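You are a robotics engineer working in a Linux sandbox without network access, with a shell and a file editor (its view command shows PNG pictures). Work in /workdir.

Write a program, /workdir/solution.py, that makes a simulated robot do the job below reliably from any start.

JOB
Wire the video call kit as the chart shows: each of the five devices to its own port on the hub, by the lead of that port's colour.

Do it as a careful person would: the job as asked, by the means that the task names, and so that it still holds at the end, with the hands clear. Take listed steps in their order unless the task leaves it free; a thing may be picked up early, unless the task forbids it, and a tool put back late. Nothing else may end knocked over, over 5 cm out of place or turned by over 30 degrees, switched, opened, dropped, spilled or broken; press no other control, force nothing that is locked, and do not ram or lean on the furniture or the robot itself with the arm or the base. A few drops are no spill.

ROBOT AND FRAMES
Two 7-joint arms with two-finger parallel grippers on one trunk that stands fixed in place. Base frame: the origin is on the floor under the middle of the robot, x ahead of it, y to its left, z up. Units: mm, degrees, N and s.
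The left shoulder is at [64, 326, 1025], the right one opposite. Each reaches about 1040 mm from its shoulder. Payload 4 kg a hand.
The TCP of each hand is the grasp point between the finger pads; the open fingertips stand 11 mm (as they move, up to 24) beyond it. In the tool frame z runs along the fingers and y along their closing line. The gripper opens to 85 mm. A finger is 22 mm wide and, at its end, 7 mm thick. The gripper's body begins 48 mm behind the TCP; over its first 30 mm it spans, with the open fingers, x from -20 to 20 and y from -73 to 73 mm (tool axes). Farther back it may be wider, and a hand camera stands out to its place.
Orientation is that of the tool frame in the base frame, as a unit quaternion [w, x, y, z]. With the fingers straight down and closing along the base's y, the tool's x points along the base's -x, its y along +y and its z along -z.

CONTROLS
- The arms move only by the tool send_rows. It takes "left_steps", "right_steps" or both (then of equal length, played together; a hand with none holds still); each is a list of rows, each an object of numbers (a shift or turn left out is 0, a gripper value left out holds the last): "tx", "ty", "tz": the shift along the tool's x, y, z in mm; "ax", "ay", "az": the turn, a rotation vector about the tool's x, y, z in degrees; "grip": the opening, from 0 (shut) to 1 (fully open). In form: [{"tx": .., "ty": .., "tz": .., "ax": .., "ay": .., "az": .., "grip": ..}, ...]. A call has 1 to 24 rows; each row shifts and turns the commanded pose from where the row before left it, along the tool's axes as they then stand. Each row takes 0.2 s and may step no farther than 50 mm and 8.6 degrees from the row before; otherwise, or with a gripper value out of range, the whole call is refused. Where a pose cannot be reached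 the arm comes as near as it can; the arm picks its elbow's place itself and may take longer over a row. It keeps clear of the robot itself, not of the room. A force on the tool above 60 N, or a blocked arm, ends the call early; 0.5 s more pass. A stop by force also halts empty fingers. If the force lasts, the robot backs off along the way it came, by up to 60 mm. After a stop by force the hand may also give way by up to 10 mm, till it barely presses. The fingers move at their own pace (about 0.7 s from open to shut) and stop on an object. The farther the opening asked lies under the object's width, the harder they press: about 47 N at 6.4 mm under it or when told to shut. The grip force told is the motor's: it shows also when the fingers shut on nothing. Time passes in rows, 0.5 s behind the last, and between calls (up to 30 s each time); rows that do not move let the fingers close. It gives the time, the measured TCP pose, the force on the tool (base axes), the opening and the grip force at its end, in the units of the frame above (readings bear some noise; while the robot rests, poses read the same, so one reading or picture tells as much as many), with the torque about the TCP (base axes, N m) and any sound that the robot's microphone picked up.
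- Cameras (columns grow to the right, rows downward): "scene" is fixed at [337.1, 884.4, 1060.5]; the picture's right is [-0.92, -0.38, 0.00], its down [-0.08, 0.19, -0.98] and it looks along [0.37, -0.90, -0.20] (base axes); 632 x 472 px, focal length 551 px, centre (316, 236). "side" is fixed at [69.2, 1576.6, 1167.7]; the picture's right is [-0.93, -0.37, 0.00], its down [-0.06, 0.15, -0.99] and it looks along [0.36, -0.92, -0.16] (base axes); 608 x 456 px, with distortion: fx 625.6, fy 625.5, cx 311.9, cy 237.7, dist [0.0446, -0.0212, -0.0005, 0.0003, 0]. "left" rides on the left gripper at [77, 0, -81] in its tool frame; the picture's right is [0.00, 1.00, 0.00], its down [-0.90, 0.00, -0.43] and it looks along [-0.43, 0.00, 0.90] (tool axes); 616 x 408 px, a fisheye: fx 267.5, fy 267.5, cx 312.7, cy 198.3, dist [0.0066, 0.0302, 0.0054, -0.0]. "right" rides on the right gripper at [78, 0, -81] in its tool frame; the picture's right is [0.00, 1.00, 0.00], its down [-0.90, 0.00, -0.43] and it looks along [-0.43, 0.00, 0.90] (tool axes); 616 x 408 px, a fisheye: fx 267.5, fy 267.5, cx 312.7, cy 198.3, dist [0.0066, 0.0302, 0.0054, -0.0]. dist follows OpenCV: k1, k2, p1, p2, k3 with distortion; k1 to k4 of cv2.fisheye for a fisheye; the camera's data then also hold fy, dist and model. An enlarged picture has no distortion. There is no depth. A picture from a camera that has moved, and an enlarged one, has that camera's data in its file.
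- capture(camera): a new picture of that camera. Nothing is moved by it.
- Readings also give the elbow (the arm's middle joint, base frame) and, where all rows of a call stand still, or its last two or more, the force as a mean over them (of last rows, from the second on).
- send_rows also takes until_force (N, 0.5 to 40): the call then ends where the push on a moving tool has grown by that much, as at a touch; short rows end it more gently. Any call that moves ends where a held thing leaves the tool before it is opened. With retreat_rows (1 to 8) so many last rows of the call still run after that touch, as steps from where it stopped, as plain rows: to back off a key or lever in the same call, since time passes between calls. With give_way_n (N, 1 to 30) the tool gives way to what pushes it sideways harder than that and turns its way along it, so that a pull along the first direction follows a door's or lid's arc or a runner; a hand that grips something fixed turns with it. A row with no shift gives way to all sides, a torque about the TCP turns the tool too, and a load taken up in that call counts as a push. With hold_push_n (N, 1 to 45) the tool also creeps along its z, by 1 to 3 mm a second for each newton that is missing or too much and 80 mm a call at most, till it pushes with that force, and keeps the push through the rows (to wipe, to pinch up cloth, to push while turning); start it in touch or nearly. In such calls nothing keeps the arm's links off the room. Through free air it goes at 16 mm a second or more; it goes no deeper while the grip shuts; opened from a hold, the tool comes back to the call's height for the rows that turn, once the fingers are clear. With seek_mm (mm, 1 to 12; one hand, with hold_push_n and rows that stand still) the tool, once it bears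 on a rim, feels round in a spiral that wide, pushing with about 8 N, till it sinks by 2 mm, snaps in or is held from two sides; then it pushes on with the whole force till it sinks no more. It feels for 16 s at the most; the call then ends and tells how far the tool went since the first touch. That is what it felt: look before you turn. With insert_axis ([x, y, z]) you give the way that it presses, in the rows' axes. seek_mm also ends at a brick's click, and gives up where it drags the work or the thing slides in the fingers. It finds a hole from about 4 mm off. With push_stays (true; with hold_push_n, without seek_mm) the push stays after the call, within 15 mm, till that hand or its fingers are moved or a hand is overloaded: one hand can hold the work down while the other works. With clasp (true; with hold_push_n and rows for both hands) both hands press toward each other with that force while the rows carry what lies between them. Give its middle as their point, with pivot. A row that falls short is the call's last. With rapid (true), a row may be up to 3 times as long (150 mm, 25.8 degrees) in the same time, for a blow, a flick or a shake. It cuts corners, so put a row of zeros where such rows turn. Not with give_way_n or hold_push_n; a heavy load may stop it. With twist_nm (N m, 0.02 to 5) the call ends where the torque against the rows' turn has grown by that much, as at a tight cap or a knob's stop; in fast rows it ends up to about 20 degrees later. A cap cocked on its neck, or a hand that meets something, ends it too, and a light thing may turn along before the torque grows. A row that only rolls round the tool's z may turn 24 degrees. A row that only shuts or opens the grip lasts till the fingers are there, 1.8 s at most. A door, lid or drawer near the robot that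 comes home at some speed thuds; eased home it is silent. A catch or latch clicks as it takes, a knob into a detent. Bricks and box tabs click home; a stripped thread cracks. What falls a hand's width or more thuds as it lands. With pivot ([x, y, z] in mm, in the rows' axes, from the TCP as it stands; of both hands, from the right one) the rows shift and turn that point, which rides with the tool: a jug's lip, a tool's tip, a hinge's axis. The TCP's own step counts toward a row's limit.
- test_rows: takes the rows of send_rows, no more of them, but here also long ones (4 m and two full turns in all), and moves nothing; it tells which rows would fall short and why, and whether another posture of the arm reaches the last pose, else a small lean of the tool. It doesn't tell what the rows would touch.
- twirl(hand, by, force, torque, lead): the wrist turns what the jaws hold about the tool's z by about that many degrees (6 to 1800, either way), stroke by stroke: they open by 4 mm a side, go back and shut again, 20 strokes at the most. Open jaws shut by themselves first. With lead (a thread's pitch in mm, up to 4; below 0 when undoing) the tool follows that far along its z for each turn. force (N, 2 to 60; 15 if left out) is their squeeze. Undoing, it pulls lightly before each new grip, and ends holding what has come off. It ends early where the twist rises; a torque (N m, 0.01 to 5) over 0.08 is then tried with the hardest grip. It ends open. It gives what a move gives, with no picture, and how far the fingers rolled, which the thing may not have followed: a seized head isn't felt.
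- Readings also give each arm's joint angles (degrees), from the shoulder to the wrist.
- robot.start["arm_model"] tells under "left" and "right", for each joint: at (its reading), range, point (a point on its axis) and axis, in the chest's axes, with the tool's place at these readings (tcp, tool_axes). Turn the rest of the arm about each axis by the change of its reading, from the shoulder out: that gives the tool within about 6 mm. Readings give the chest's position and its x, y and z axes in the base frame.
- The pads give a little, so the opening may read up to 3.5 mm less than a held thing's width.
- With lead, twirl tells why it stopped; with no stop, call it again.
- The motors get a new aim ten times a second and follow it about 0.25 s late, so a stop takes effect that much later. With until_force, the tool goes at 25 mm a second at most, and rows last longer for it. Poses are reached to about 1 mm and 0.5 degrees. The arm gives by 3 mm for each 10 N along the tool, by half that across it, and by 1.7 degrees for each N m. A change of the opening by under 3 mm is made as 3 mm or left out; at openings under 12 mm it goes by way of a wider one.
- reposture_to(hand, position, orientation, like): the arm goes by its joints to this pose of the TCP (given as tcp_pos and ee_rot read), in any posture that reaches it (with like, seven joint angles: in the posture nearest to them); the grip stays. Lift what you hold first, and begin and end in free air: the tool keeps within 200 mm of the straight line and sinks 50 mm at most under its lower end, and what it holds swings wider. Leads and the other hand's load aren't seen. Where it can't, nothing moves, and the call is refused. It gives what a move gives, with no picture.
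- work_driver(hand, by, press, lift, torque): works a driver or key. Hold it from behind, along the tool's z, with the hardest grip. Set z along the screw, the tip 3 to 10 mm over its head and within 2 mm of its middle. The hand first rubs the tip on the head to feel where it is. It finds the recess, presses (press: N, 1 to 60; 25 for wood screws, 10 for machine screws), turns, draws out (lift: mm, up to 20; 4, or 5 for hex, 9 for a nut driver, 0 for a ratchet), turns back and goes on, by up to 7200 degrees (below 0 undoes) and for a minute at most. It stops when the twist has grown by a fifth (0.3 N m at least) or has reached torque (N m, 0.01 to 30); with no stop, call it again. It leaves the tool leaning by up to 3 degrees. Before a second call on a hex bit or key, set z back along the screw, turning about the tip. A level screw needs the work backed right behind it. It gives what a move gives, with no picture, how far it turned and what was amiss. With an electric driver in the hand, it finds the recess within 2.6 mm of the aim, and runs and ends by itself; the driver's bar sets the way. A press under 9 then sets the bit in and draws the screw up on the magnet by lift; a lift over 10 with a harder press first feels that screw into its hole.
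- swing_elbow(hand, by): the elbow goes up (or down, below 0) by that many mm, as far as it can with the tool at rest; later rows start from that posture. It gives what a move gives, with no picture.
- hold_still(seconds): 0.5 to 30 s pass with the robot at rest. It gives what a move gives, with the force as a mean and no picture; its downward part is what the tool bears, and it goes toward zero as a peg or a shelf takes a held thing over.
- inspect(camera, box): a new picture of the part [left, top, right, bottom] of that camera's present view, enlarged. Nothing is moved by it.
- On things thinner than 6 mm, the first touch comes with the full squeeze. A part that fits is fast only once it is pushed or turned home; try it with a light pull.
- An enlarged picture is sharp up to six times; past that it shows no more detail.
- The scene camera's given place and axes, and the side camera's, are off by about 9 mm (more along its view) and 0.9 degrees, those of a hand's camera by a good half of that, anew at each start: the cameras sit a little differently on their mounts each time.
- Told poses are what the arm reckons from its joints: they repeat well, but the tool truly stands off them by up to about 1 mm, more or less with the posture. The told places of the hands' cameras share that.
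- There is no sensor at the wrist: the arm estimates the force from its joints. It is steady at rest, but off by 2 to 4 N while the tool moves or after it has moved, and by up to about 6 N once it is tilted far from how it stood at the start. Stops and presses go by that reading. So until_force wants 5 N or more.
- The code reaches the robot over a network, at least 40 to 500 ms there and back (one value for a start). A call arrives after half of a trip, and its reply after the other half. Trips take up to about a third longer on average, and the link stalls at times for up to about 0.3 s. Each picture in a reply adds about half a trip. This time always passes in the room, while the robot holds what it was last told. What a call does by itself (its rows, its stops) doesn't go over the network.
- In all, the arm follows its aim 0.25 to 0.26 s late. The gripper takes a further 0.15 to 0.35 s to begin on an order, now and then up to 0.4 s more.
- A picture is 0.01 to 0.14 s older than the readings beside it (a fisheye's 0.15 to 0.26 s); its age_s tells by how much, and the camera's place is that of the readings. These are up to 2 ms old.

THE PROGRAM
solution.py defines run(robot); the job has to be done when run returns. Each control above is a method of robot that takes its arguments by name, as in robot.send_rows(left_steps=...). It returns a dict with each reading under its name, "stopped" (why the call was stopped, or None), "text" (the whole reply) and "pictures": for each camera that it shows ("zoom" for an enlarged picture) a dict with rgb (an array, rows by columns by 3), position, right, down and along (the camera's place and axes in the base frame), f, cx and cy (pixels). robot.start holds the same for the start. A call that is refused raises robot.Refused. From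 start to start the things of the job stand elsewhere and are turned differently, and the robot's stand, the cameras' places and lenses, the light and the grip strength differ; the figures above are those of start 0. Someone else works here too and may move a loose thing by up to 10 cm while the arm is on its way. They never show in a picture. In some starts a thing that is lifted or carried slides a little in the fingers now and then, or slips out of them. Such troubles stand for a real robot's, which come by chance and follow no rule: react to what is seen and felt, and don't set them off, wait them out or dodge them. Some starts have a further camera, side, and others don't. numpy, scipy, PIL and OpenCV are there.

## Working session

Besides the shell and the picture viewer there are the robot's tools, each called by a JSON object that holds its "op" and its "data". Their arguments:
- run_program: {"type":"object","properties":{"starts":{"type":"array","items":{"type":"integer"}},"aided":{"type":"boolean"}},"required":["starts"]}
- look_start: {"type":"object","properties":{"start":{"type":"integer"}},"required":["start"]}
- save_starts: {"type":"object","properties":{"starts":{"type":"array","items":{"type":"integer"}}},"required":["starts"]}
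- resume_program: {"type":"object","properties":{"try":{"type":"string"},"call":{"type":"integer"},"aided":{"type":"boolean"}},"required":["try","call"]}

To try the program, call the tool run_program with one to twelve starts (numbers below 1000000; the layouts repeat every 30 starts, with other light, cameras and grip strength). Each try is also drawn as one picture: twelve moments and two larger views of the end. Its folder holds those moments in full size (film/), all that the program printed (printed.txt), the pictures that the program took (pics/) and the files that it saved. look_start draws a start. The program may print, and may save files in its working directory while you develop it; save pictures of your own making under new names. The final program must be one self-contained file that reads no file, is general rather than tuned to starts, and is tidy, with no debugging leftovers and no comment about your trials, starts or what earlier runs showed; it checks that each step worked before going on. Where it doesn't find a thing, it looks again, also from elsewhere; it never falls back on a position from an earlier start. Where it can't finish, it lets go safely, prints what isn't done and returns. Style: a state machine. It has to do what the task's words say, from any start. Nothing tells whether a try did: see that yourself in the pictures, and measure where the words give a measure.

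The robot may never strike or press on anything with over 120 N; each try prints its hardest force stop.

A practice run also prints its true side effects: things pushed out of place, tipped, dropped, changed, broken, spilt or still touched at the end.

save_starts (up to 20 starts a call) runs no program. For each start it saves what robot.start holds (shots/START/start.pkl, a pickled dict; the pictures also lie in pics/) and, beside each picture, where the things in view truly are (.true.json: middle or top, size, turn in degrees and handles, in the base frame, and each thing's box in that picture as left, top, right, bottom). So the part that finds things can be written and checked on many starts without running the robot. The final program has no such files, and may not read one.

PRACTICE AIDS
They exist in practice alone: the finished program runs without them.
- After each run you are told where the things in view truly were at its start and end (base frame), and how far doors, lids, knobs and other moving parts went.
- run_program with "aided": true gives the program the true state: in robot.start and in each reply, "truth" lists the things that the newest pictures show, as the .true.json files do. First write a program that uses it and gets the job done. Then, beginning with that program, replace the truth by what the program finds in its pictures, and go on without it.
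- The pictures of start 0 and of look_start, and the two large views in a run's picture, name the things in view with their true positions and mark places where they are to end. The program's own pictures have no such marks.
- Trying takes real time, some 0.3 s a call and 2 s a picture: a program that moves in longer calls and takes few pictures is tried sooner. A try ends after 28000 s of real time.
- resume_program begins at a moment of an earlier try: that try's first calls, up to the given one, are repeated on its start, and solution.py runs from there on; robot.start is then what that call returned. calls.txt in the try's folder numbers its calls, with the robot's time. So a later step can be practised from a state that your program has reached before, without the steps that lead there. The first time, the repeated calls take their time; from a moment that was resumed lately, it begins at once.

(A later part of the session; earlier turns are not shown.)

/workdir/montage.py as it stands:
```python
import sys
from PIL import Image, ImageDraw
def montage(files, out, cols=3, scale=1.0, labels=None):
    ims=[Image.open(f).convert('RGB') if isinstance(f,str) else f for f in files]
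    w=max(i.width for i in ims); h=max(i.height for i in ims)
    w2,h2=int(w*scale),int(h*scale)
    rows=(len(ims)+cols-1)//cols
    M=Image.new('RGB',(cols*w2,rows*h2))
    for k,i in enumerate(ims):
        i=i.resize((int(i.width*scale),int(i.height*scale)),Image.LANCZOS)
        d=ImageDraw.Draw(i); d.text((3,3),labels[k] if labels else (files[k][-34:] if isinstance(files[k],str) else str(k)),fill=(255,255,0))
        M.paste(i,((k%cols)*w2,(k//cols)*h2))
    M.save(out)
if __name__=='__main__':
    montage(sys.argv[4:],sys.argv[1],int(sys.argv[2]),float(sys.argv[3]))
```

View /workdir/tmp/m1.png

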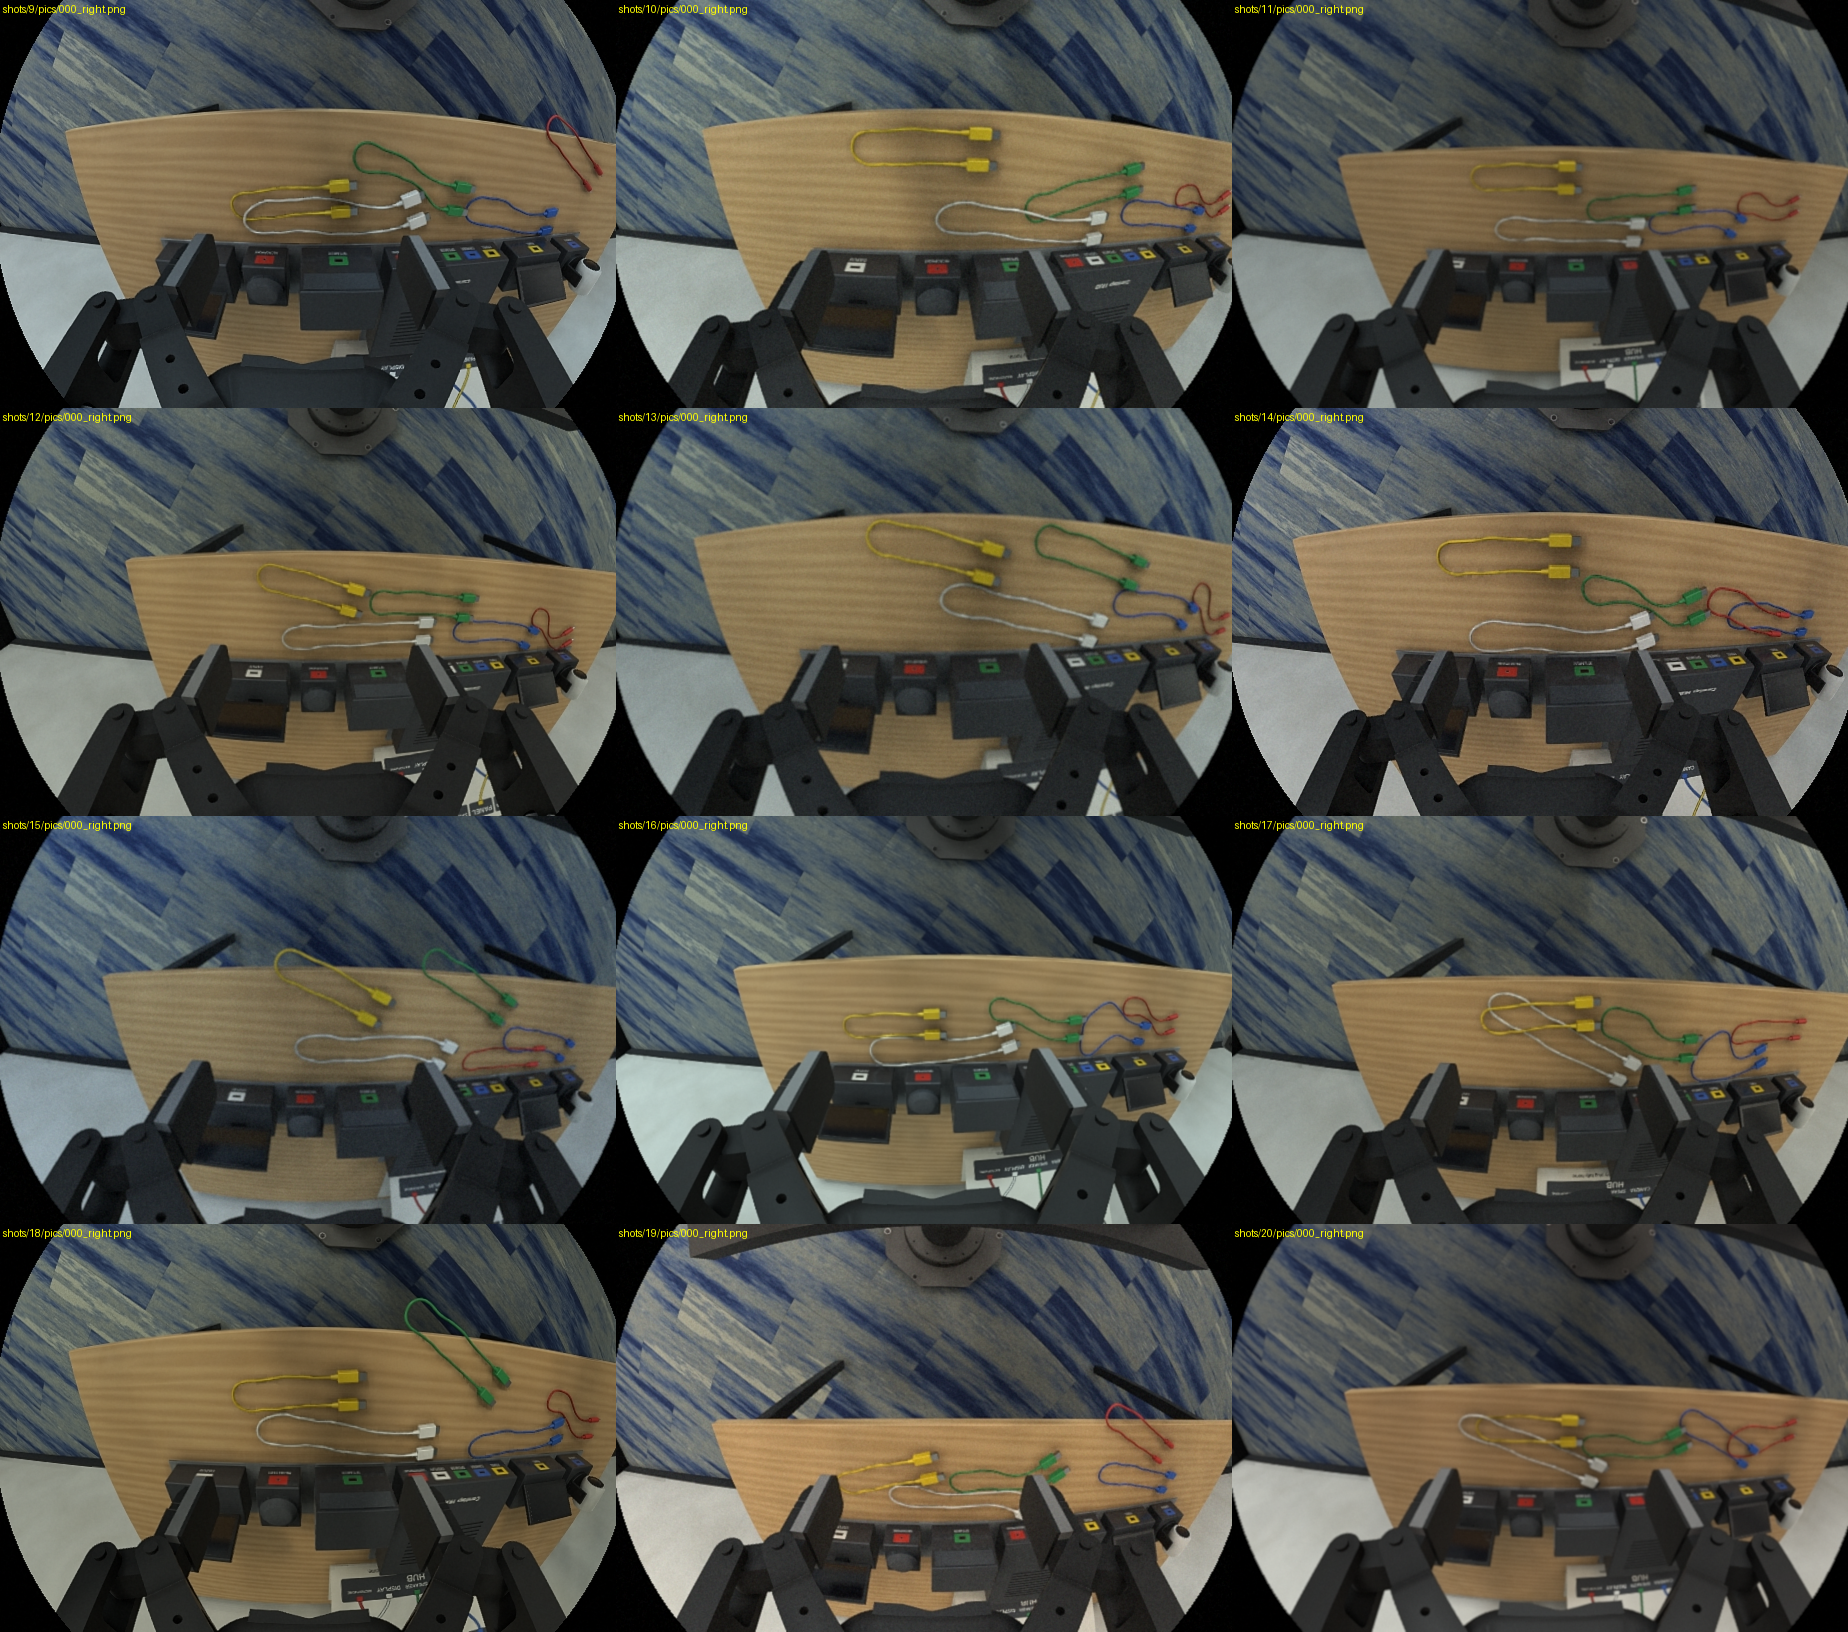

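View /workdir/tmp/m2.png

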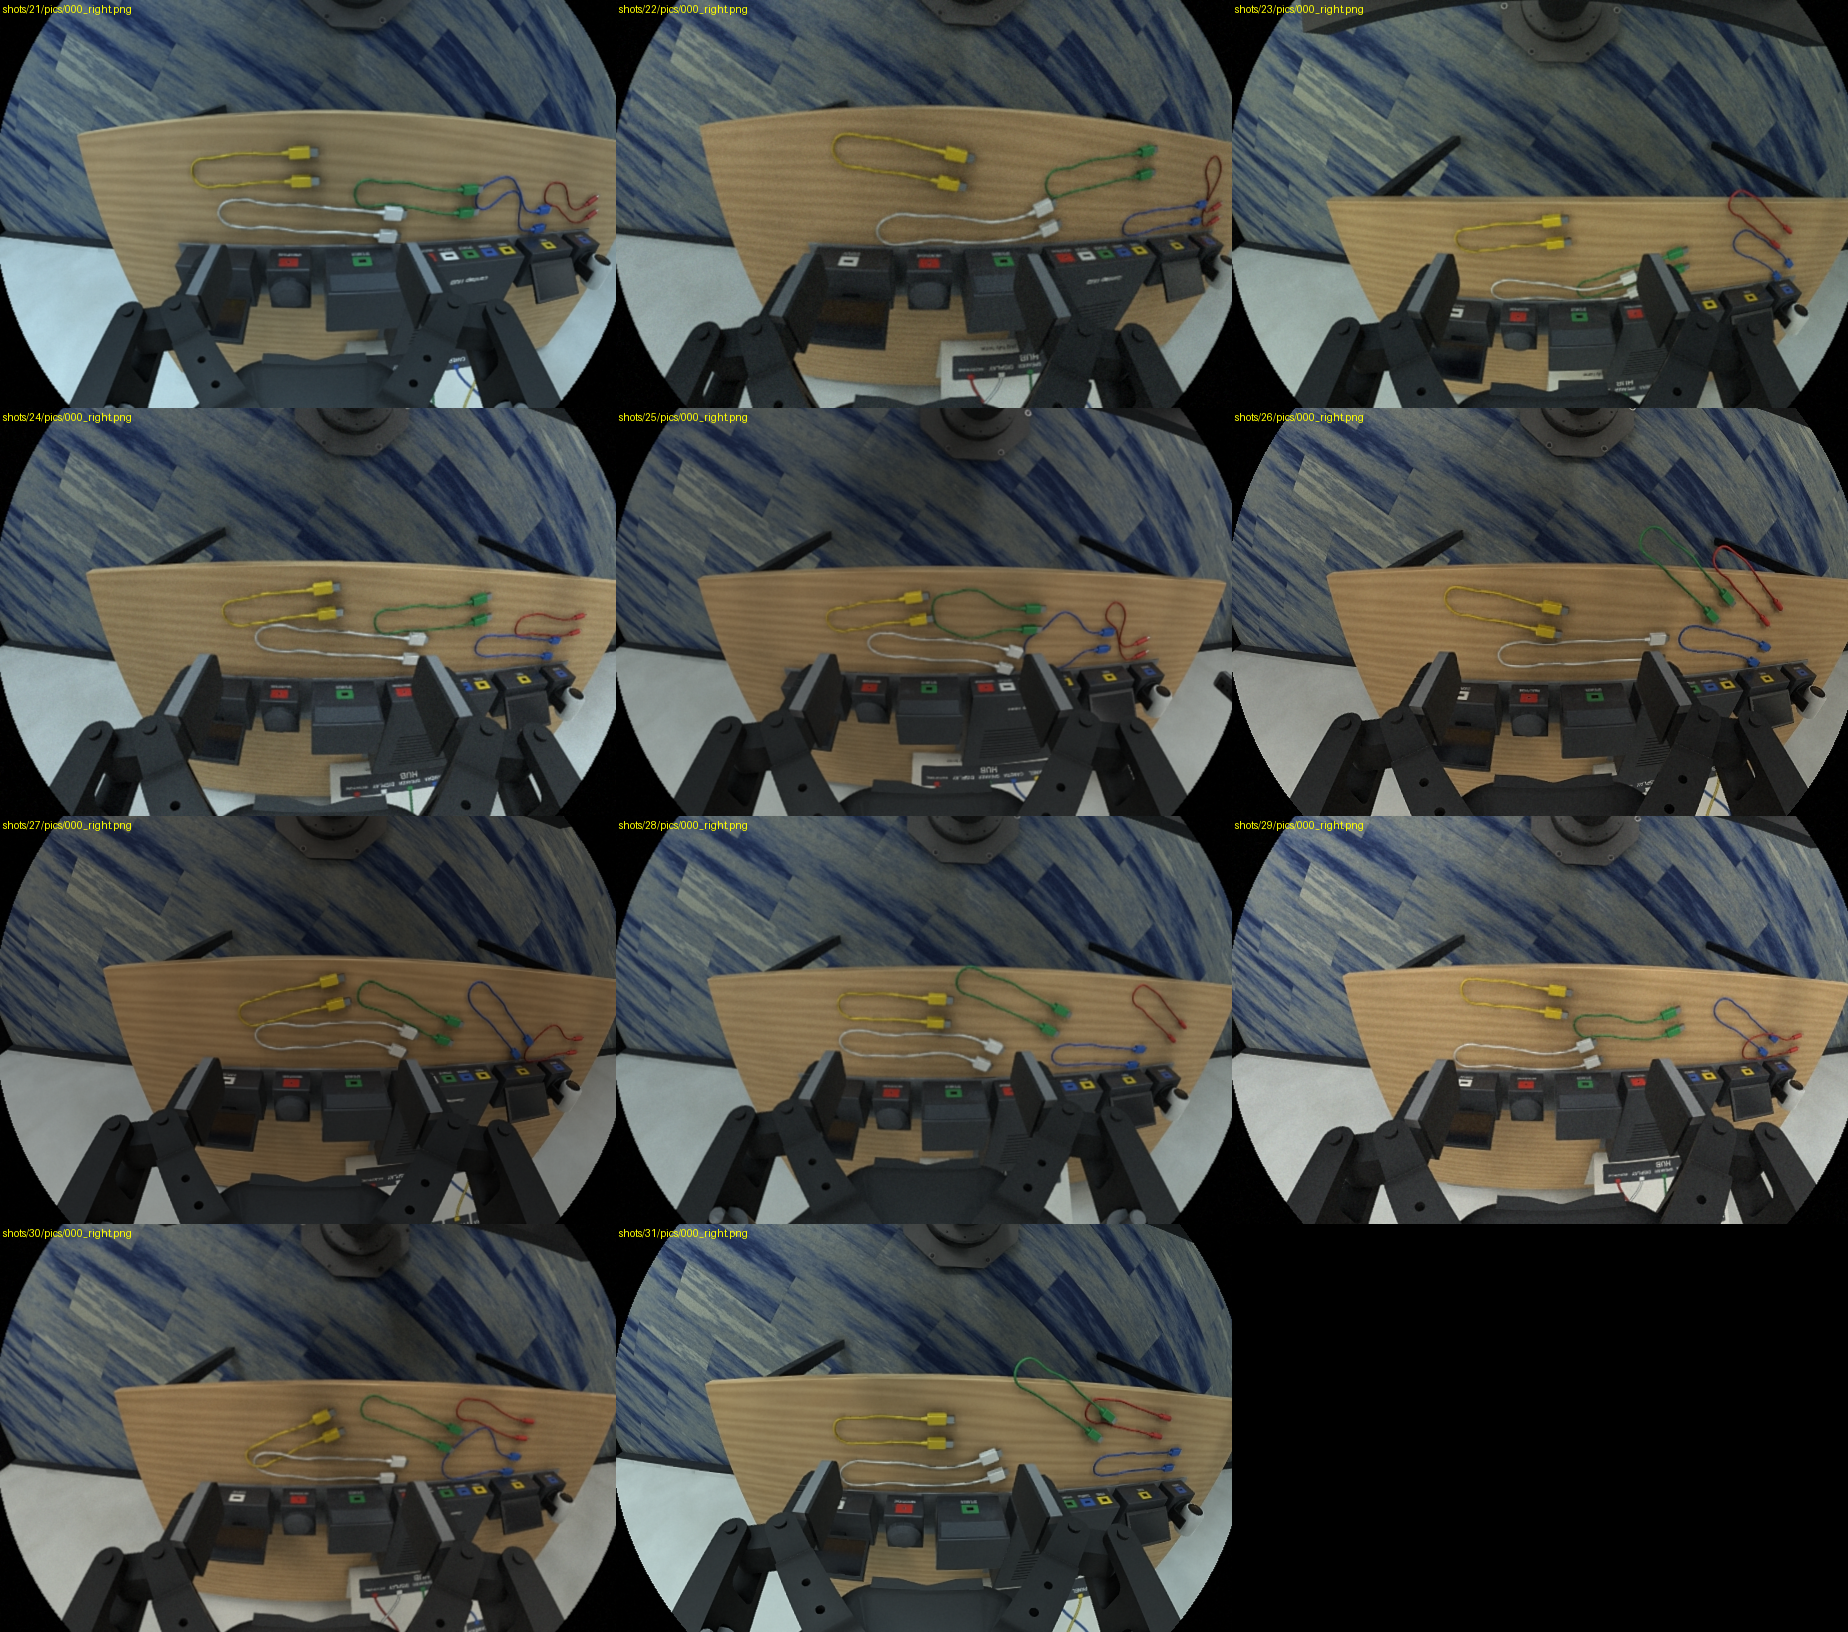

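```bash
cd /workdir; cat > lib0.py <<'E'
import numpy as np, time, pickle
from scipy.spatial.transform import Rotation as Rot
def q2R(q): return Rot.from_quat([q[1],q[2],q[3],q[0]]).as_matrix()
def R2q(R):
    x,y,z,w=Rot.from_matrix(R).as_quat(); return [w,x,y,z]
DOWN=np.diag([-1.,1,-1])
def Rz(a): return Rot.from_euler('z',a,degrees=True).as_matrix()
def Ry(a): return Rot.from_euler('y',a,degrees=True).as_matrix()
def Rx(a): return Rot.from_euler('x',a,degrees=True).as_matrix()
def tool(yaw=0,tilt=0): return Rz(yaw)@Ry(-tilt)@DOWN
def rows_to(p0,R0,p1,R1,step=40,turn=8,grip=None,n=None):
    rv=Rot.from_matrix(R0.T@R1).as_rotvec(degrees=True)
    n=n or max(1,int(np.ceil(max(np.linalg.norm(p1-p0)/step,np.linalg.norm(rv)/turn))))
    rows=[];R=R0
    for i in range(n):
        d=R.T@(p1-p0)/n
        r=dict(tx=d[0],ty=d[1],tz=d[2],ax=rv[0]/n,ay=rv[1]/n,az=rv[2]/n)
        r={k:float(v) for k,v in r.items()}
        if grip is not None: r['grip']=grip
        rows.append(r); R=R@Rot.from_rotvec(rv/n,degrees=True).as_matrix()
    return rows
class B:
    def __init__(s,robot): s.r=robot; s.last=robot.start
    def pose(s,h): return np.array(s.last[h+'_tcp_pos'],float),q2R(s.last[h+'_ee_rot'])
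    def go(s,h,p,R=None,grip=None,step=40,**kw):
        p0,R0=s.pose(h); R=R0 if R is None else R
        rows=rows_to(p0,R0,np.array(p,float),R,grip=grip,step=step)
        while rows:
            t=time.time()
            s.last=s.r.send_rows(**{h+'_steps':rows[:24]},**kw); rows=rows[24:]
        p1,R1=s.pose(h)
        print('go',h,np.round(p,1),'err',np.round(p1-p,1),round(np.degrees(Rot.from_matrix(R1.T@R).magnitude()),2),'F',s.last[h+'_ft_force'],'w',s.last[h+'_grip_width'],s.last['stopped'],'t',s.last['time'],'pics',list(s.last.get('pictures',{})),'J',s.last[h+'_joint angles'],'real',round(time.time()-t,1))
        return s.last
E
cat lib0.py > solution.py; cat >> solution.py <<'E'
def run(robot):
    b=B(robot)
    print(robot.start.get('truth'))
    r=b.go('right',[600,-60,900],tool(0,20))
    print(r['text'])
    t=time.time(); r=robot.capture(camera='right'); print(r['text'],time.time()-t)
    r=b.go('right',[660,-60,810],tool(0,20))
    r=robot.capture(camera='right')
    t=time.time(); r=robot.inspect(camera='right',box=[210,130,410,280]); print(r['text'],time.time()-t, {k:(v if k!='rgb' else v.shape) for k,v in r['pictures']['zoom'].items()})
    r=b.go('right',[660,120,810],tool(0,20))
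    r=robot.capture(camera='right')
    r=robot.inspect(camera='right',box=[210,130,410,280])
    r=b.go('right',[600,100,860],tool(0,70))
    r=robot.capture(camera='right')
    r=robot.inspect(camera='right',box=[160,80,460,300])
    r=b.go('right',[600,-150,900],tool(0,0))
    r=b.go('right',[560,-150,790],tool(0,0))
    r=robot.capture(camera='right')
    r=robot.inspect(camera='right',box=[210,130,410,280])
    r=b.go('right',[560,-150,900],tool(0,0))
    r=robot.inspect(camera='side',box=[80,170,240,330])
    r=robot.inspect(camera='scene',box=[340,0,560,130])
E
```

```text
(no output)
```

{"op": "run_program", "data": {"starts": [0], "aided": true}}

```text
start 0: the program ran to its end; ended at 16 s after 18 calls; force stops 0; side effects: none; picture: runs/003_start0/film.png
truly, at the start (base frame, mm): blue lead middle [642.0, 183.0, 742.0]; blue plug middle [645.0, 305.0, 745.0], turned -7.0 degrees; blue plug middle [689.0, 299.0, 745.0], turned -8.0 degrees; yellow lead middle [606.0, -246.0, 744.0]; yellow plug middle [540.0, -161.0, 747.0], turned 28.0 degrees; yellow plug middle [577.0, -143.0, 747.0], turned 24.0 degrees; green lead middle [547.0, -9.0, 743.0]; green plug middle [568.0, 108.0, 747.0], turned -21.0 degrees; green plug middle [609.0, 93.0, 747.0], turned -21.0 degrees; red lead middle [543.0, 193.0, 743.0]; red plug middle [551.0, 314.0, 746.0], turned -6.0 degrees; red plug middle [595.0, 309.0, 746.0], turned -6.0 degrees; white lead middle [652.0, -173.0, 743.0]; white plug middle [641.0, -6.0, 746.0], turned -6.0 degrees; white plug middle [682.0, -24.0, 746.0], turned 0.0 degrees
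truly, at the end (base frame, mm): blue lead middle [642.0, 183.0, 742.0]; blue plug middle [645.0, 305.0, 745.0], turned -7.0 degrees; blue plug middle [689.0, 299.0, 745.0], turned -8.0 degrees; yellow lead middle [606.0, -246.0, 744.0]; yellow plug middle [540.0, -161.0, 747.0], turned 28.0 degrees; yellow plug middle [577.0, -143.0, 747.0], turned 24.0 degrees; green lead middle [547.0, -9.0, 743.0]; green plug middle [568.0, 108.0, 747.0], turned -21.0 degrees; green plug middle [609.0, 93.0, 747.0], turned -21.0 degrees; red lead middle [543.0, 193.0, 743.0]; red plug middle [551.0, 314.0, 746.0], turned -6.0 degrees; red plug middle [595.0, 309.0, 746.0], turned -6.0 degrees; white lead middle [652.0, -173.0, 743.0]; white plug middle [641.0, -6.0, 746.0], turned -6.0 degrees; white plug middle [682.0, -24.0, 746.0], turned 0.0 degrees
6.0], [638.0, -29.0, 746.0], [624.0, -288.0, 744.0]], 'top_z': 746.0}, {'name': 'white plug', 'centre': [641.0, -6.0, 746.0], 'size': [21.0, 12.0, 49.0], 'yaw': -6.0, 'tilt': 90, 'foot_top_z': [740.0, 752.0]}, {'name': 'white plug', 'centre': [682.0, -24.0, 746.0], 'size': [21.0, 12.0, 49.0], 'yaw': 0.0, 'tilt': 90, 'foot_top_z': [740.0, 752.0]}]
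go right [600 -60 900] err [-0.3  0.8 -0.3] 0.14 F [-0.5, -0.3, -0.8] w 85.2 None t 2.0 pics [] J [19.1, 38.4, -21.1, 86.5, 34.7, 45.1, 123.7] real 1.2
time: 2.0
left_tcp_pos: [458.2, 291.2, 1099.2]
left_ee_rot: [0.0, 0.001, 1.0, 0.0]
left_ft_force: [-0.1, 0.2, -0.4]
left_moment: [-0.12, 0.03, -0.07]
left_grip_width: 85.2
left_grip_force: 0.1
left_joint angles: [133.5, -42.2, 78.3, 84.7, 42.3, 101.8, 131.5]
left_elbow: [259.0, 524.9, 1340.8]
right_tcp_pos: [599.7, -59.2, 899.7]
right_ee_rot: [0.173, 0.0, 0.985, 0.001]
right_ft_force: [-0.5, -0.3, -0.8]
right_moment: [0.07, -0.19, 0.12]
right_grip_width: 85.2
right_grip_force: 0.1
right_joint angles: [19.1, 38.4, -21.1, 86.5, 34.7, 45.1, 123.7]
right_elbow: [307.0, -251.1, 1356.0]
right joints allow a turn about the tool's z of: [360.0, -70.0]
chest position: [0.1, 0.1, 1024.8]
chest axes: [[1.0, 0.0, 0.0], [0.0, 1.0, 0.0], [0.0, 0.0, 1.0]]
taken 0.7396240234375
go right [660 -60 810] err [ 1.5 -0.2  0.1] 0.12 F [-1.1, 2.2, 0.1] w 85.2 None t 3.3 pics [] J [18.6, 51.2, -18.2, 79.0, 38.5, 39.1, 124.2] real 0.7
2.85 times; it has an f, cx and cy of its own 0.669661283493042 {'position': array([560.5, -61.1, 859.4]), 'right': array([-0.0029,  1.    ,  0.0016]), 'down': array([0.7016, 0.0009, 0.7125]), 'along': array([ 0.7125,  0.0032, -0.7016]), 'f': 762.1, 'cx': 316.9, 'cy': 286.0, 'age_s': 0.229, 'rgb': (616, 616, 3)}
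go right [660 120 810] err [ 0.1 -0.8  0.3] 0.38 F [-1.5, 0.3, -0.6] w 85.2 None t 6.0 pics [] J [35.9, 64.5, -18.7, 47.9, 36.3, 58.1, 121.4] real 1.3
go right [600 100 860] err [-0.5  0.3 -2. ] 0.23 F [-3.7, 0.2, -0.6] w 85.2 None t 9.3 pics [] J [96.4, 79.7, 67.7, 96.8, 49.8, 4.3, 47.2] real 1.7
go right [ 600 -150  900] err [-0.1 -0.5  1.6] 0.47 F [-0.5, 0.1, -0.9] w 85.2 None t 12.6 pics [] J [1.0, 46.6, -34.9, 71.3, 26.2, 69.5, 144.0] real 1.6
go right [ 560 -150  790] err [-0.9  0.  -0.6] 0.67 F [-0.9, 1.0, -1.0] w 85.2 None t 14.5 pics [] J [2.5, 51.0, -31.0, 86.2, 31.0, 52.0, 135.9] real 1.1
go right [ 560 -150  900] err [ 0.9 -0.7  0.7] 0.16 F [-0.1, 0.8, -2.1] w 85.2 None t 16.1 pics [] J [-0.4, 42.6, -36.2, 80.1, 25.9, 65.6, 140.9] real 0.8
```

```bash
cd /workdir; ls -R runs/003_start0; cat runs/003_start0/calls.txt; python3 montage.py tmp/m1.png 3 1.0 runs/003_start0/pics/*.png
```

```text
runs/003_start0:
calls.txt
film
film.png
pics
printed.txt
solution.py

runs/003_start0/film:
00_0s.png
01_0s.png
02_6s.png
03_6s.png
04_6s.png
05_6s.png
06_13s.png
07_13s.png
08_13s.png
09_13s.png
10_16s.png
11_16s.png

runs/003_start0/pics:
000_left.json
000_left.png
000_right.json
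000_right.png
000_scene.json
000_scene.png
000_side.json
000_side.png
002_right.json
002_right.png
004_right.json
004_right.png
005_zoom.json
005_zoom.png
008_right.json
008_right.png
009_zoom.json
009_zoom.png
011_right.json
011_right.png
012_zoom.json
012_zoom.png
016_right.json
016_right.png
017_zoom.json
017_zoom.png
019_zoom.json
019_zoom.png
020_zoom.json
020_zoom.png
1 2.0 s send_rows
2 2.1 s capture
3 3.3 s send_rows
4 3.4 s capture
5 3.6 s inspect
6 6.0 s send_rows
7 6.1 s capture
8 6.2 s inspect
9 9.3 s send_rows
10 9.4 s capture
11 9.5 s inspect
12 12.6 s send_rows
13 14.5 s send_rows
14 14.6 s capture
15 14.8 s inspect
16 16.1 s send_rows
17 16.2 s inspect
18 16.4 s inspect
```

View /workdir/tmp/m1.png

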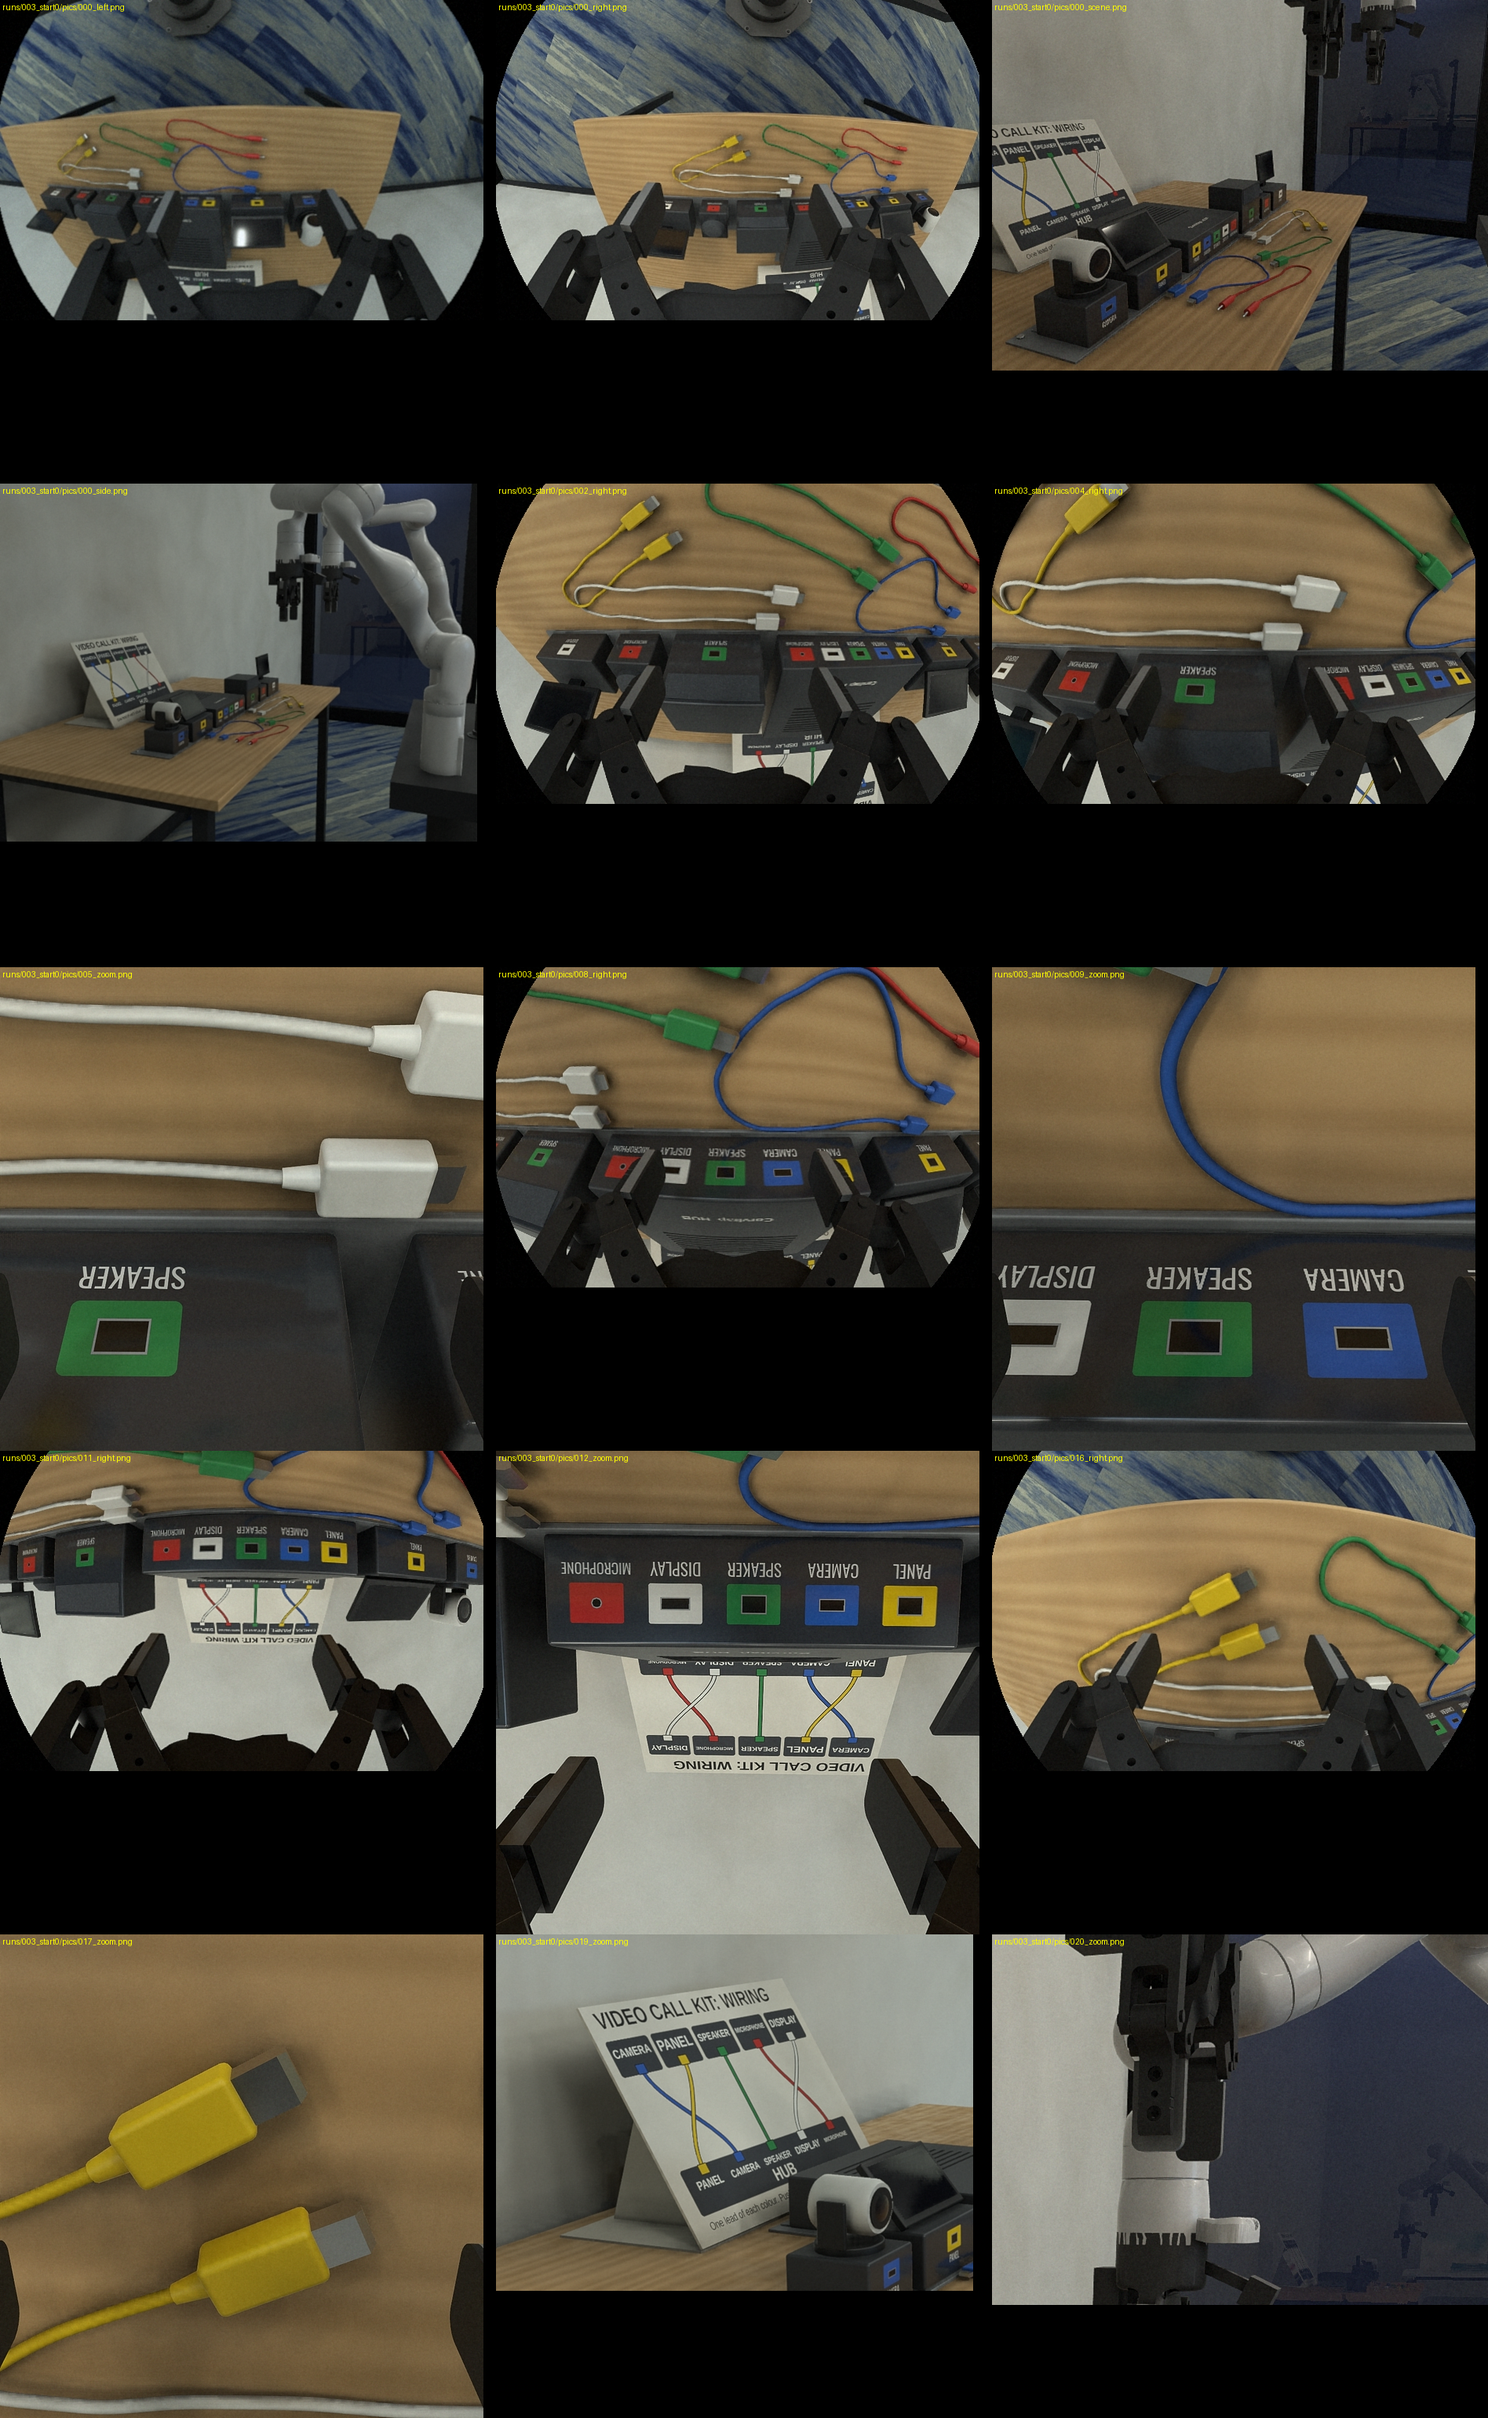

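```bash
cd /workdir; cat runs/003_start0/pics/004_right.json runs/003_start0/pics/005_zoom.json; echo; cat runs/003_start0/pics/011_right.json runs/003_start0/pics/012_zoom.json; echo; cat runs/003_start0/pics/019_zoom.json;  cat lib0.py > solution.py; cat >> solution.py <<'E'
def run(robot):
    b=B(robot); data=[]
    def snap(h,box=None):
        r=robot.inspect(camera=h,box=box) if box else robot.capture(camera=h)
        p=r['pictures']['zoom' if box else h]
        data.append(dict(hand=h,pic=p,pos=b.last[h+'_tcp_pos'],rot=b.last[h+'_ee_rot'],J=b.last[h+'_joint angles'],keys=list(r)))
    def view(h,target,yaw,tilt,dist):
        R=tool(yaw,tilt)
        along=R@np.array([-0.43,0,0.9]); along=Ry(0)@along
        d=R@np.array([-0.55,0,0.83])
        d=R@np.array([-0.35,0,0.94])
        cam=np.array(target)-d*dist
        b.go(h,cam-R@np.array([77,0,-81]),R)
        b.last=robot.hold_still(seconds=0.5)
        snap(h); snap(h,[190,60,436,290])
    b.go('left',[450,450,1050])
    for y in (-290,-170,-70,60,130):
        view('right',[715,y,770],0,25,200)
    for yaw,tilt,dist in ((30,25,200),(-30,25,200),(0,50,200),(0,5,280),(20,45,260),(-25,45,260)):
        view('right',[715,100,770],yaw,tilt,dist)
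    b.go('right',[450,-250,1050],tool())
    for y in (380,280,190,100):
        view('left',[715,y,770],0,25,200)
    for yaw,tilt,dist in ((30,25,200),(-30,25,200),(0,50,200),(0,5,280),(20,45,260),(-25,45,260)):
        view('left',[715,120,770],yaw,tilt,dist)
    pickle.dump(data,open('calib0.pkl','wb'))
E
```

```text
{"position": [560.7, -61.1, 859.6], "right": [-0.0029, 1.0, 0.0014], "down": [0.702, 0.001, 0.7122], "along": [0.7122, 0.003, -0.702], "f": 267.5, "cx": 312.7, "cy": 198.3, "fy": 267.5, "dist": [0.0066, 0.0302, 0.0054, -0.0], "model": "fisheye", "age_s": 0.233}{"position": [560.5, -61.1, 859.4], "right": [-0.0029, 1.0, 0.0016], "down": [0.7016, 0.0009, 0.7125], "along": [0.7125, 0.0032, -0.7016], "f": 762.1, "cx": 316.9, "cy": 286.0, "age_s": 0.229}
{"position": [497.0, 100.4, 814.0], "right": [0.0003, 1.0, 0.0003], "down": [-0.0916, -0.0002, 0.9958], "along": [0.9958, -0.0002, 0.0916], "f": 267.5, "cx": 312.7, "cy": 198.3, "fy": 267.5, "dist": [0.0066, 0.0302, 0.0054, -0.0], "model": "fisheye", "age_s": 0.219}{"position": [497.1, 100.4, 814.0], "right": [0.0002, 1.0, 0.0002], "down": [-0.0915, -0.0001, 0.9958], "along": [0.9958, -0.0002, 0.0915], "f": 460.1, "cx": 314.6, "cy": 326.9, "age_s": 0.225}
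{"position": [69.2, 1576.6, 1167.7], "right": [-0.9303, -0.3668, 0.0], "down": [-0.0601, 0.1524, -0.9865], "along": [0.3618, -0.9177, -0.1638], "f": 1778.4, "cx": 733.7, "cy": 192.1, "age_s": 0.033}
```

{"op": "run_program", "data": {"starts": [0]}}

```text
start 0: the program ran to its end; ended at 76 s after 86 calls; force stops 0; side effects: none; picture: runs/004_start0/film.png
truly, at the start (base frame, mm): blue lead middle [642.0, 183.0, 742.0]; blue plug middle [645.0, 305.0, 745.0], turned -7.0 degrees; blue plug middle [689.0, 299.0, 745.0], turned -8.0 degrees; yellow lead middle [606.0, -246.0, 744.0]; yellow plug middle [540.0, -161.0, 747.0], turned 28.0 degrees; yellow plug middle [577.0, -143.0, 747.0], turned 24.0 degrees; green lead middle [547.0, -9.0, 743.0]; green plug middle [568.0, 108.0, 747.0], turned -21.0 degrees; green plug middle [609.0, 93.0, 747.0], turned -21.0 degrees; red lead middle [543.0, 193.0, 743.0]; red plug middle [551.0, 314.0, 746.0], turned -6.0 degrees; red plug middle [595.0, 309.0, 746.0], turned -6.0 degrees; white lead middle [652.0, -173.0, 743.0]; white plug middle [641.0, -6.0, 746.0], turned -6.0 degrees; white plug middle [682.0, -24.0, 746.0], turned 0.0 degrees
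truly, at the end (base frame, mm): blue lead middle [642.0, 183.0, 742.0]; blue plug middle [645.0, 305.0, 745.0], turned -7.0 degrees; blue plug middle [689.0, 299.0, 745.0], turned -8.0 degrees; yellow lead middle [606.0, -246.0, 744.0]; yellow plug middle [540.0, -161.0, 747.0], turned 28.0 degrees; yellow plug middle [577.0, -143.0, 747.0], turned 24.0 degrees; green lead middle [547.0, -9.0, 743.0]; green plug middle [568.0, 108.0, 747.0], turned -21.0 degrees; green plug middle [609.0, 93.0, 747.0], turned -21.0 degrees; red lead middle [543.0, 193.0, 743.0]; red plug middle [551.0, 314.0, 746.0], turned -6.0 degrees; red plug middle [595.0, 309.0, 746.0], turned -6.0 degrees; white lead middle [652.0, -173.0, 743.0]; white plug middle [641.0, -6.0, 746.0], turned -6.0 degrees; white plug middle [682.0, -24.0, 746.0], turned 0.0 degrees
t [681.3 119.4 869.9] err [-1.1  0.6  1. ] 0.48 F [-1.3, 0.9, -0.2] w 85.2 None t 23.0 pics [] J [45.0, 75.9, -2.6, 9.7, 26.4, 87.6, 104.8] real 1.2
go right [637.5 100.  844.1] err [ 0.3 -0.2  0.1] 0.26 F [-1.9, 0.4, -0.2] w 85.2 None t 26.5 pics [] J [66.2, 55.3, 26.2, 85.4, 59.7, 21.5, 70.8] real 1.2
go right [678.2 100.  949.7] err [ -5.8   0.  -12.9] 5.67 F [-1.0, -0.4, -1.8] w 85.2 None t 30.5 pics [] J [37.4, 72.3, -22.2, 2.3, 28.7, 97.1, 142.9] real 1.6
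go right [597.1  57.1 875.6] err [ 1.7 -1.1 -0.2] 0.25 F [-1.6, 0.7, -1.2] w 85.2 None t 36.1 pics [] J [68.4, 45.0, 39.7, 104.8, 55.5, -9.0, 93.8] real 2.2
go right [601.3 153.  875.6] err [-0.9  0.6  0.7] 0.04 F [-2.7, 0.5, -1.2] w 85.2 None t 40.1 pics [] J [68.3, 65.0, 26.5, 48.3, 23.1, 64.6, 88.0] real 1.4
go right [ 450 -250 1050] err [-1.3 -0.9  0.8] 0.57 F [-0.2, -0.7, 1.2] w 85.2 None t 44.6 pics [] J [19.5, 12.1, 10.4, 92.1, -2.5, 75.5, 171.3] real 1.6
go left [676.1 380.  869.9] err [0.5 0.4 0.3] 0.46 F [-0.3, 2.0, -1.2] w 85.2 None t 46.8 pics [] J [132.8, -69.1, 94.6, 95.8, 88.9, 67.5, 128.4] real 1.2
go left [676.1 280.  869.9] err [0.3 0.6 0.7] 0.42 F [-0.1, 1.6, -0.2] w 85.2 None t 49.7 pics [] J [143.9, -68.1, 95.8, 96.4, 91.0, 69.4, 116.9] real 0.8
go left [676.1 190.  869.9] err [ 0.3  0.6 -1. ] 0.47 F [0.6, 0.3, 1.0] w 85.2 None t 52.2 pics [] J [156.2, -67.3, 98.7, 92.9, 91.8, 71.8, 108.4] real 0.7
go left [676.1 100.  869.9] err [ 1.1  0.2 -0.2] 0.65 F [-1.8, -0.6, 0.6] w 85.2 None t 54.8 pics [] J [168.8, -67.9, 100.8, 84.7, 90.9, 74.7, 104.7] real 0.6
go left [681.3 100.6 869.9] err [-0.3  1.8 -0.1] 6.99 F [-0.8, 0.3, 1.5] w 85.2 None t 57.7 pics [] J [175.3, -74.0, 94.3, 76.6, 98.1, 91.3, 86.0] real 0.8
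go left [681.3 139.4 869.9] err [ 0.4 -0.2  0.3] 0.37 F [-0.9, 0.3, -0.7] w 85.2 None t 61.3 pics [] J [155.7, -78.3, 85.0, 88.6, 93.1, 74.9, 143.7] real 1.1
go left [637.5 120.  844.1] err [-0.2  0.8 -0.2] 0.3 F [1.8, 0.4, -0.1] w 85.2 None t 64.5 pics [] J [164.8, -85.5, 93.4, 117.9, 136.6, 95.9, 78.1] real 1.0
go left [678.2 120.  949.7] err [0.3 1.1 0.5] 0.58 F [-2.2, 0.6, -2.2] w 85.2 None t 67.9 pics [] J [175.5, -68.7, 90.9, 50.8, 76.4, 99.4, 132.1] real 1.1
go left [597.1  77.1 875.6] err [18.9 11.1 18.1] 10.7 F [0.5, 1.3, 2.1] w 85.2 None t 71.2 pics [] J [175.2, -73.1, 90.3, 97.8, 107.0, 98.8, 74.4] real 1.1
go left [601.3 173.  875.6] err [-0.  -0.3 -0.4] 0.28 F [-0.8, -0.5, 2.0] w 85.2 None t 74.4 pics [] J [141.5, -80.1, 86.2, 125.9, 121.9, 68.9, 108.2] real 1.0
```

```bash
cd /workdir; ls runs/004_start0; cat > geo0.py <<'E'
import numpy as np, cv2
from lib0 import *
class Cam:
    def __init__(s,p):
        s.rgb=p.get('rgb'); s.pos=np.array(p['position'],float)
        M=np.array([p['right'],p['down'],p['along']],float).T
        U,_,V=np.linalg.svd(M); s.R=U@V
        s.f=p['f']; s.cx=p['cx']; s.cy=p['cy']; s.model=p.get('model'); s.dist=p.get('dist')
    def project(s,P):
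        c=(np.asarray(P,float)-s.pos)@s.R
        if s.model=='fisheye':
            r=np.hypot(c[...,0],c[...,1])+1e-9; t=np.arctan2(r,c[...,2]); k=s.dist; t2=t*t
            g=t*(1+t2*(k[0]+t2*(k[1]+t2*(k[2]+t2*k[3]))))/r
        else: g=1/np.maximum(c[...,2],1e-6)
        return np.stack([s.cx+s.f*g*c[...,0],s.cy+s.f*g*c[...,1]],-1)
    def rays(s,uv):
        uv=np.asarray(uv,float); x=(uv[...,0]-s.cx)/s.f; y=(uv[...,1]-s.cy)/s.f
        if s.model=='fisheye':
            d=np.hypot(x,y)+1e-9; t=d.copy(); k=s.dist
            for _ in range(12):
                t2=t*t; t=d/(1+t2*(k[0]+t2*(k[1]+t2*(k[2]+t2*k[3]))))
            c=np.stack([x/d*np.sin(t),y/d*np.sin(t),np.cos(t)],-1)
        else:
            c=np.stack([x,y,np.ones_like(x)],-1); c/=np.linalg.norm(c,axis=-1,keepdims=True)
        return c@s.R.T
    def ortho(s,o,u,v,nu,nv,interp=cv2.INTER_LINEAR):
        P=np.asarray(o)+np.arange(nu)[None,:,None]*np.asarray(u)+np.arange(nv)[:,None,None]*np.asarray(v)
        m=(s.project(P)-0.5).astype(np.float32)
        return cv2.remap(s.rgb,m[...,0],m[...,1],interp)
E
python3 - <<'E'
import pickle
from geo0 import *
from PIL import Image
from montage import montage
D=pickle.load(open('runs/004_start0/calib0.pkl','rb'))
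print(D[0]['keys'],D[1]['keys'])
for d in D[:3]+D[-2:]:
    c=Cam(d['pic']); R=q2R(d['rot']); print(R.T@(c.pos-d['pos']), np.round(R.T@c.R,4).tolist())
ims=[]
for i in (1,3,5,7,9,23,25,27):
    c=Cam(D[i]['pic']); y0={1:-290,3:-170,5:-70,7:60,9:130,23:380,25:280,27:190}[i]
    ims.append(Image.fromarray(c.ortho([715,y0+100,840],[0,-.4,0],[0,0,-.4],500,280)))
montage(ims,'tmp/m1.png',3,1.0)
E
```

```text
calib0.pkl
calls.txt
film
film.png
pics
printed.txt
solution.py
['stopped', 'text', 'taken', 'pictures'] ['stopped', 'text', '2.12 times; it has an f, cx and cy of its own', 'pictures']
[ 77.13812219  -0.13891346 -81.01765738] [[0.0013, -0.9024, -0.431], [1.0, 0.0009, 0.0011], [-0.0006, -0.431, 0.9024]]
[ 77.13812219  -0.13891346 -81.01765738] [[0.0013, -0.9024, -0.4309], [1.0, 0.0009, 0.0011], [-0.0006, -0.4309, 0.9024]]
[ 77.14355159  -0.4        -81.24144538] [[0.001, -0.9025, -0.4306], [1.0, 0.0013, -0.0002], [0.0007, -0.4306, 0.9025]]
[ 77.27497962   0.10288581 -81.49936772] [[0.0021, -0.9024, -0.4309], [1.0, 0.0014, 0.0019], [-0.0011, -0.4309, 0.9024]]
[ 77.27497962   0.10288581 -81.49936772] [[0.0021, -0.9024, -0.4309], [1.0, 0.0015, 0.0018], [-0.001, -0.4309, 0.9024]]
```

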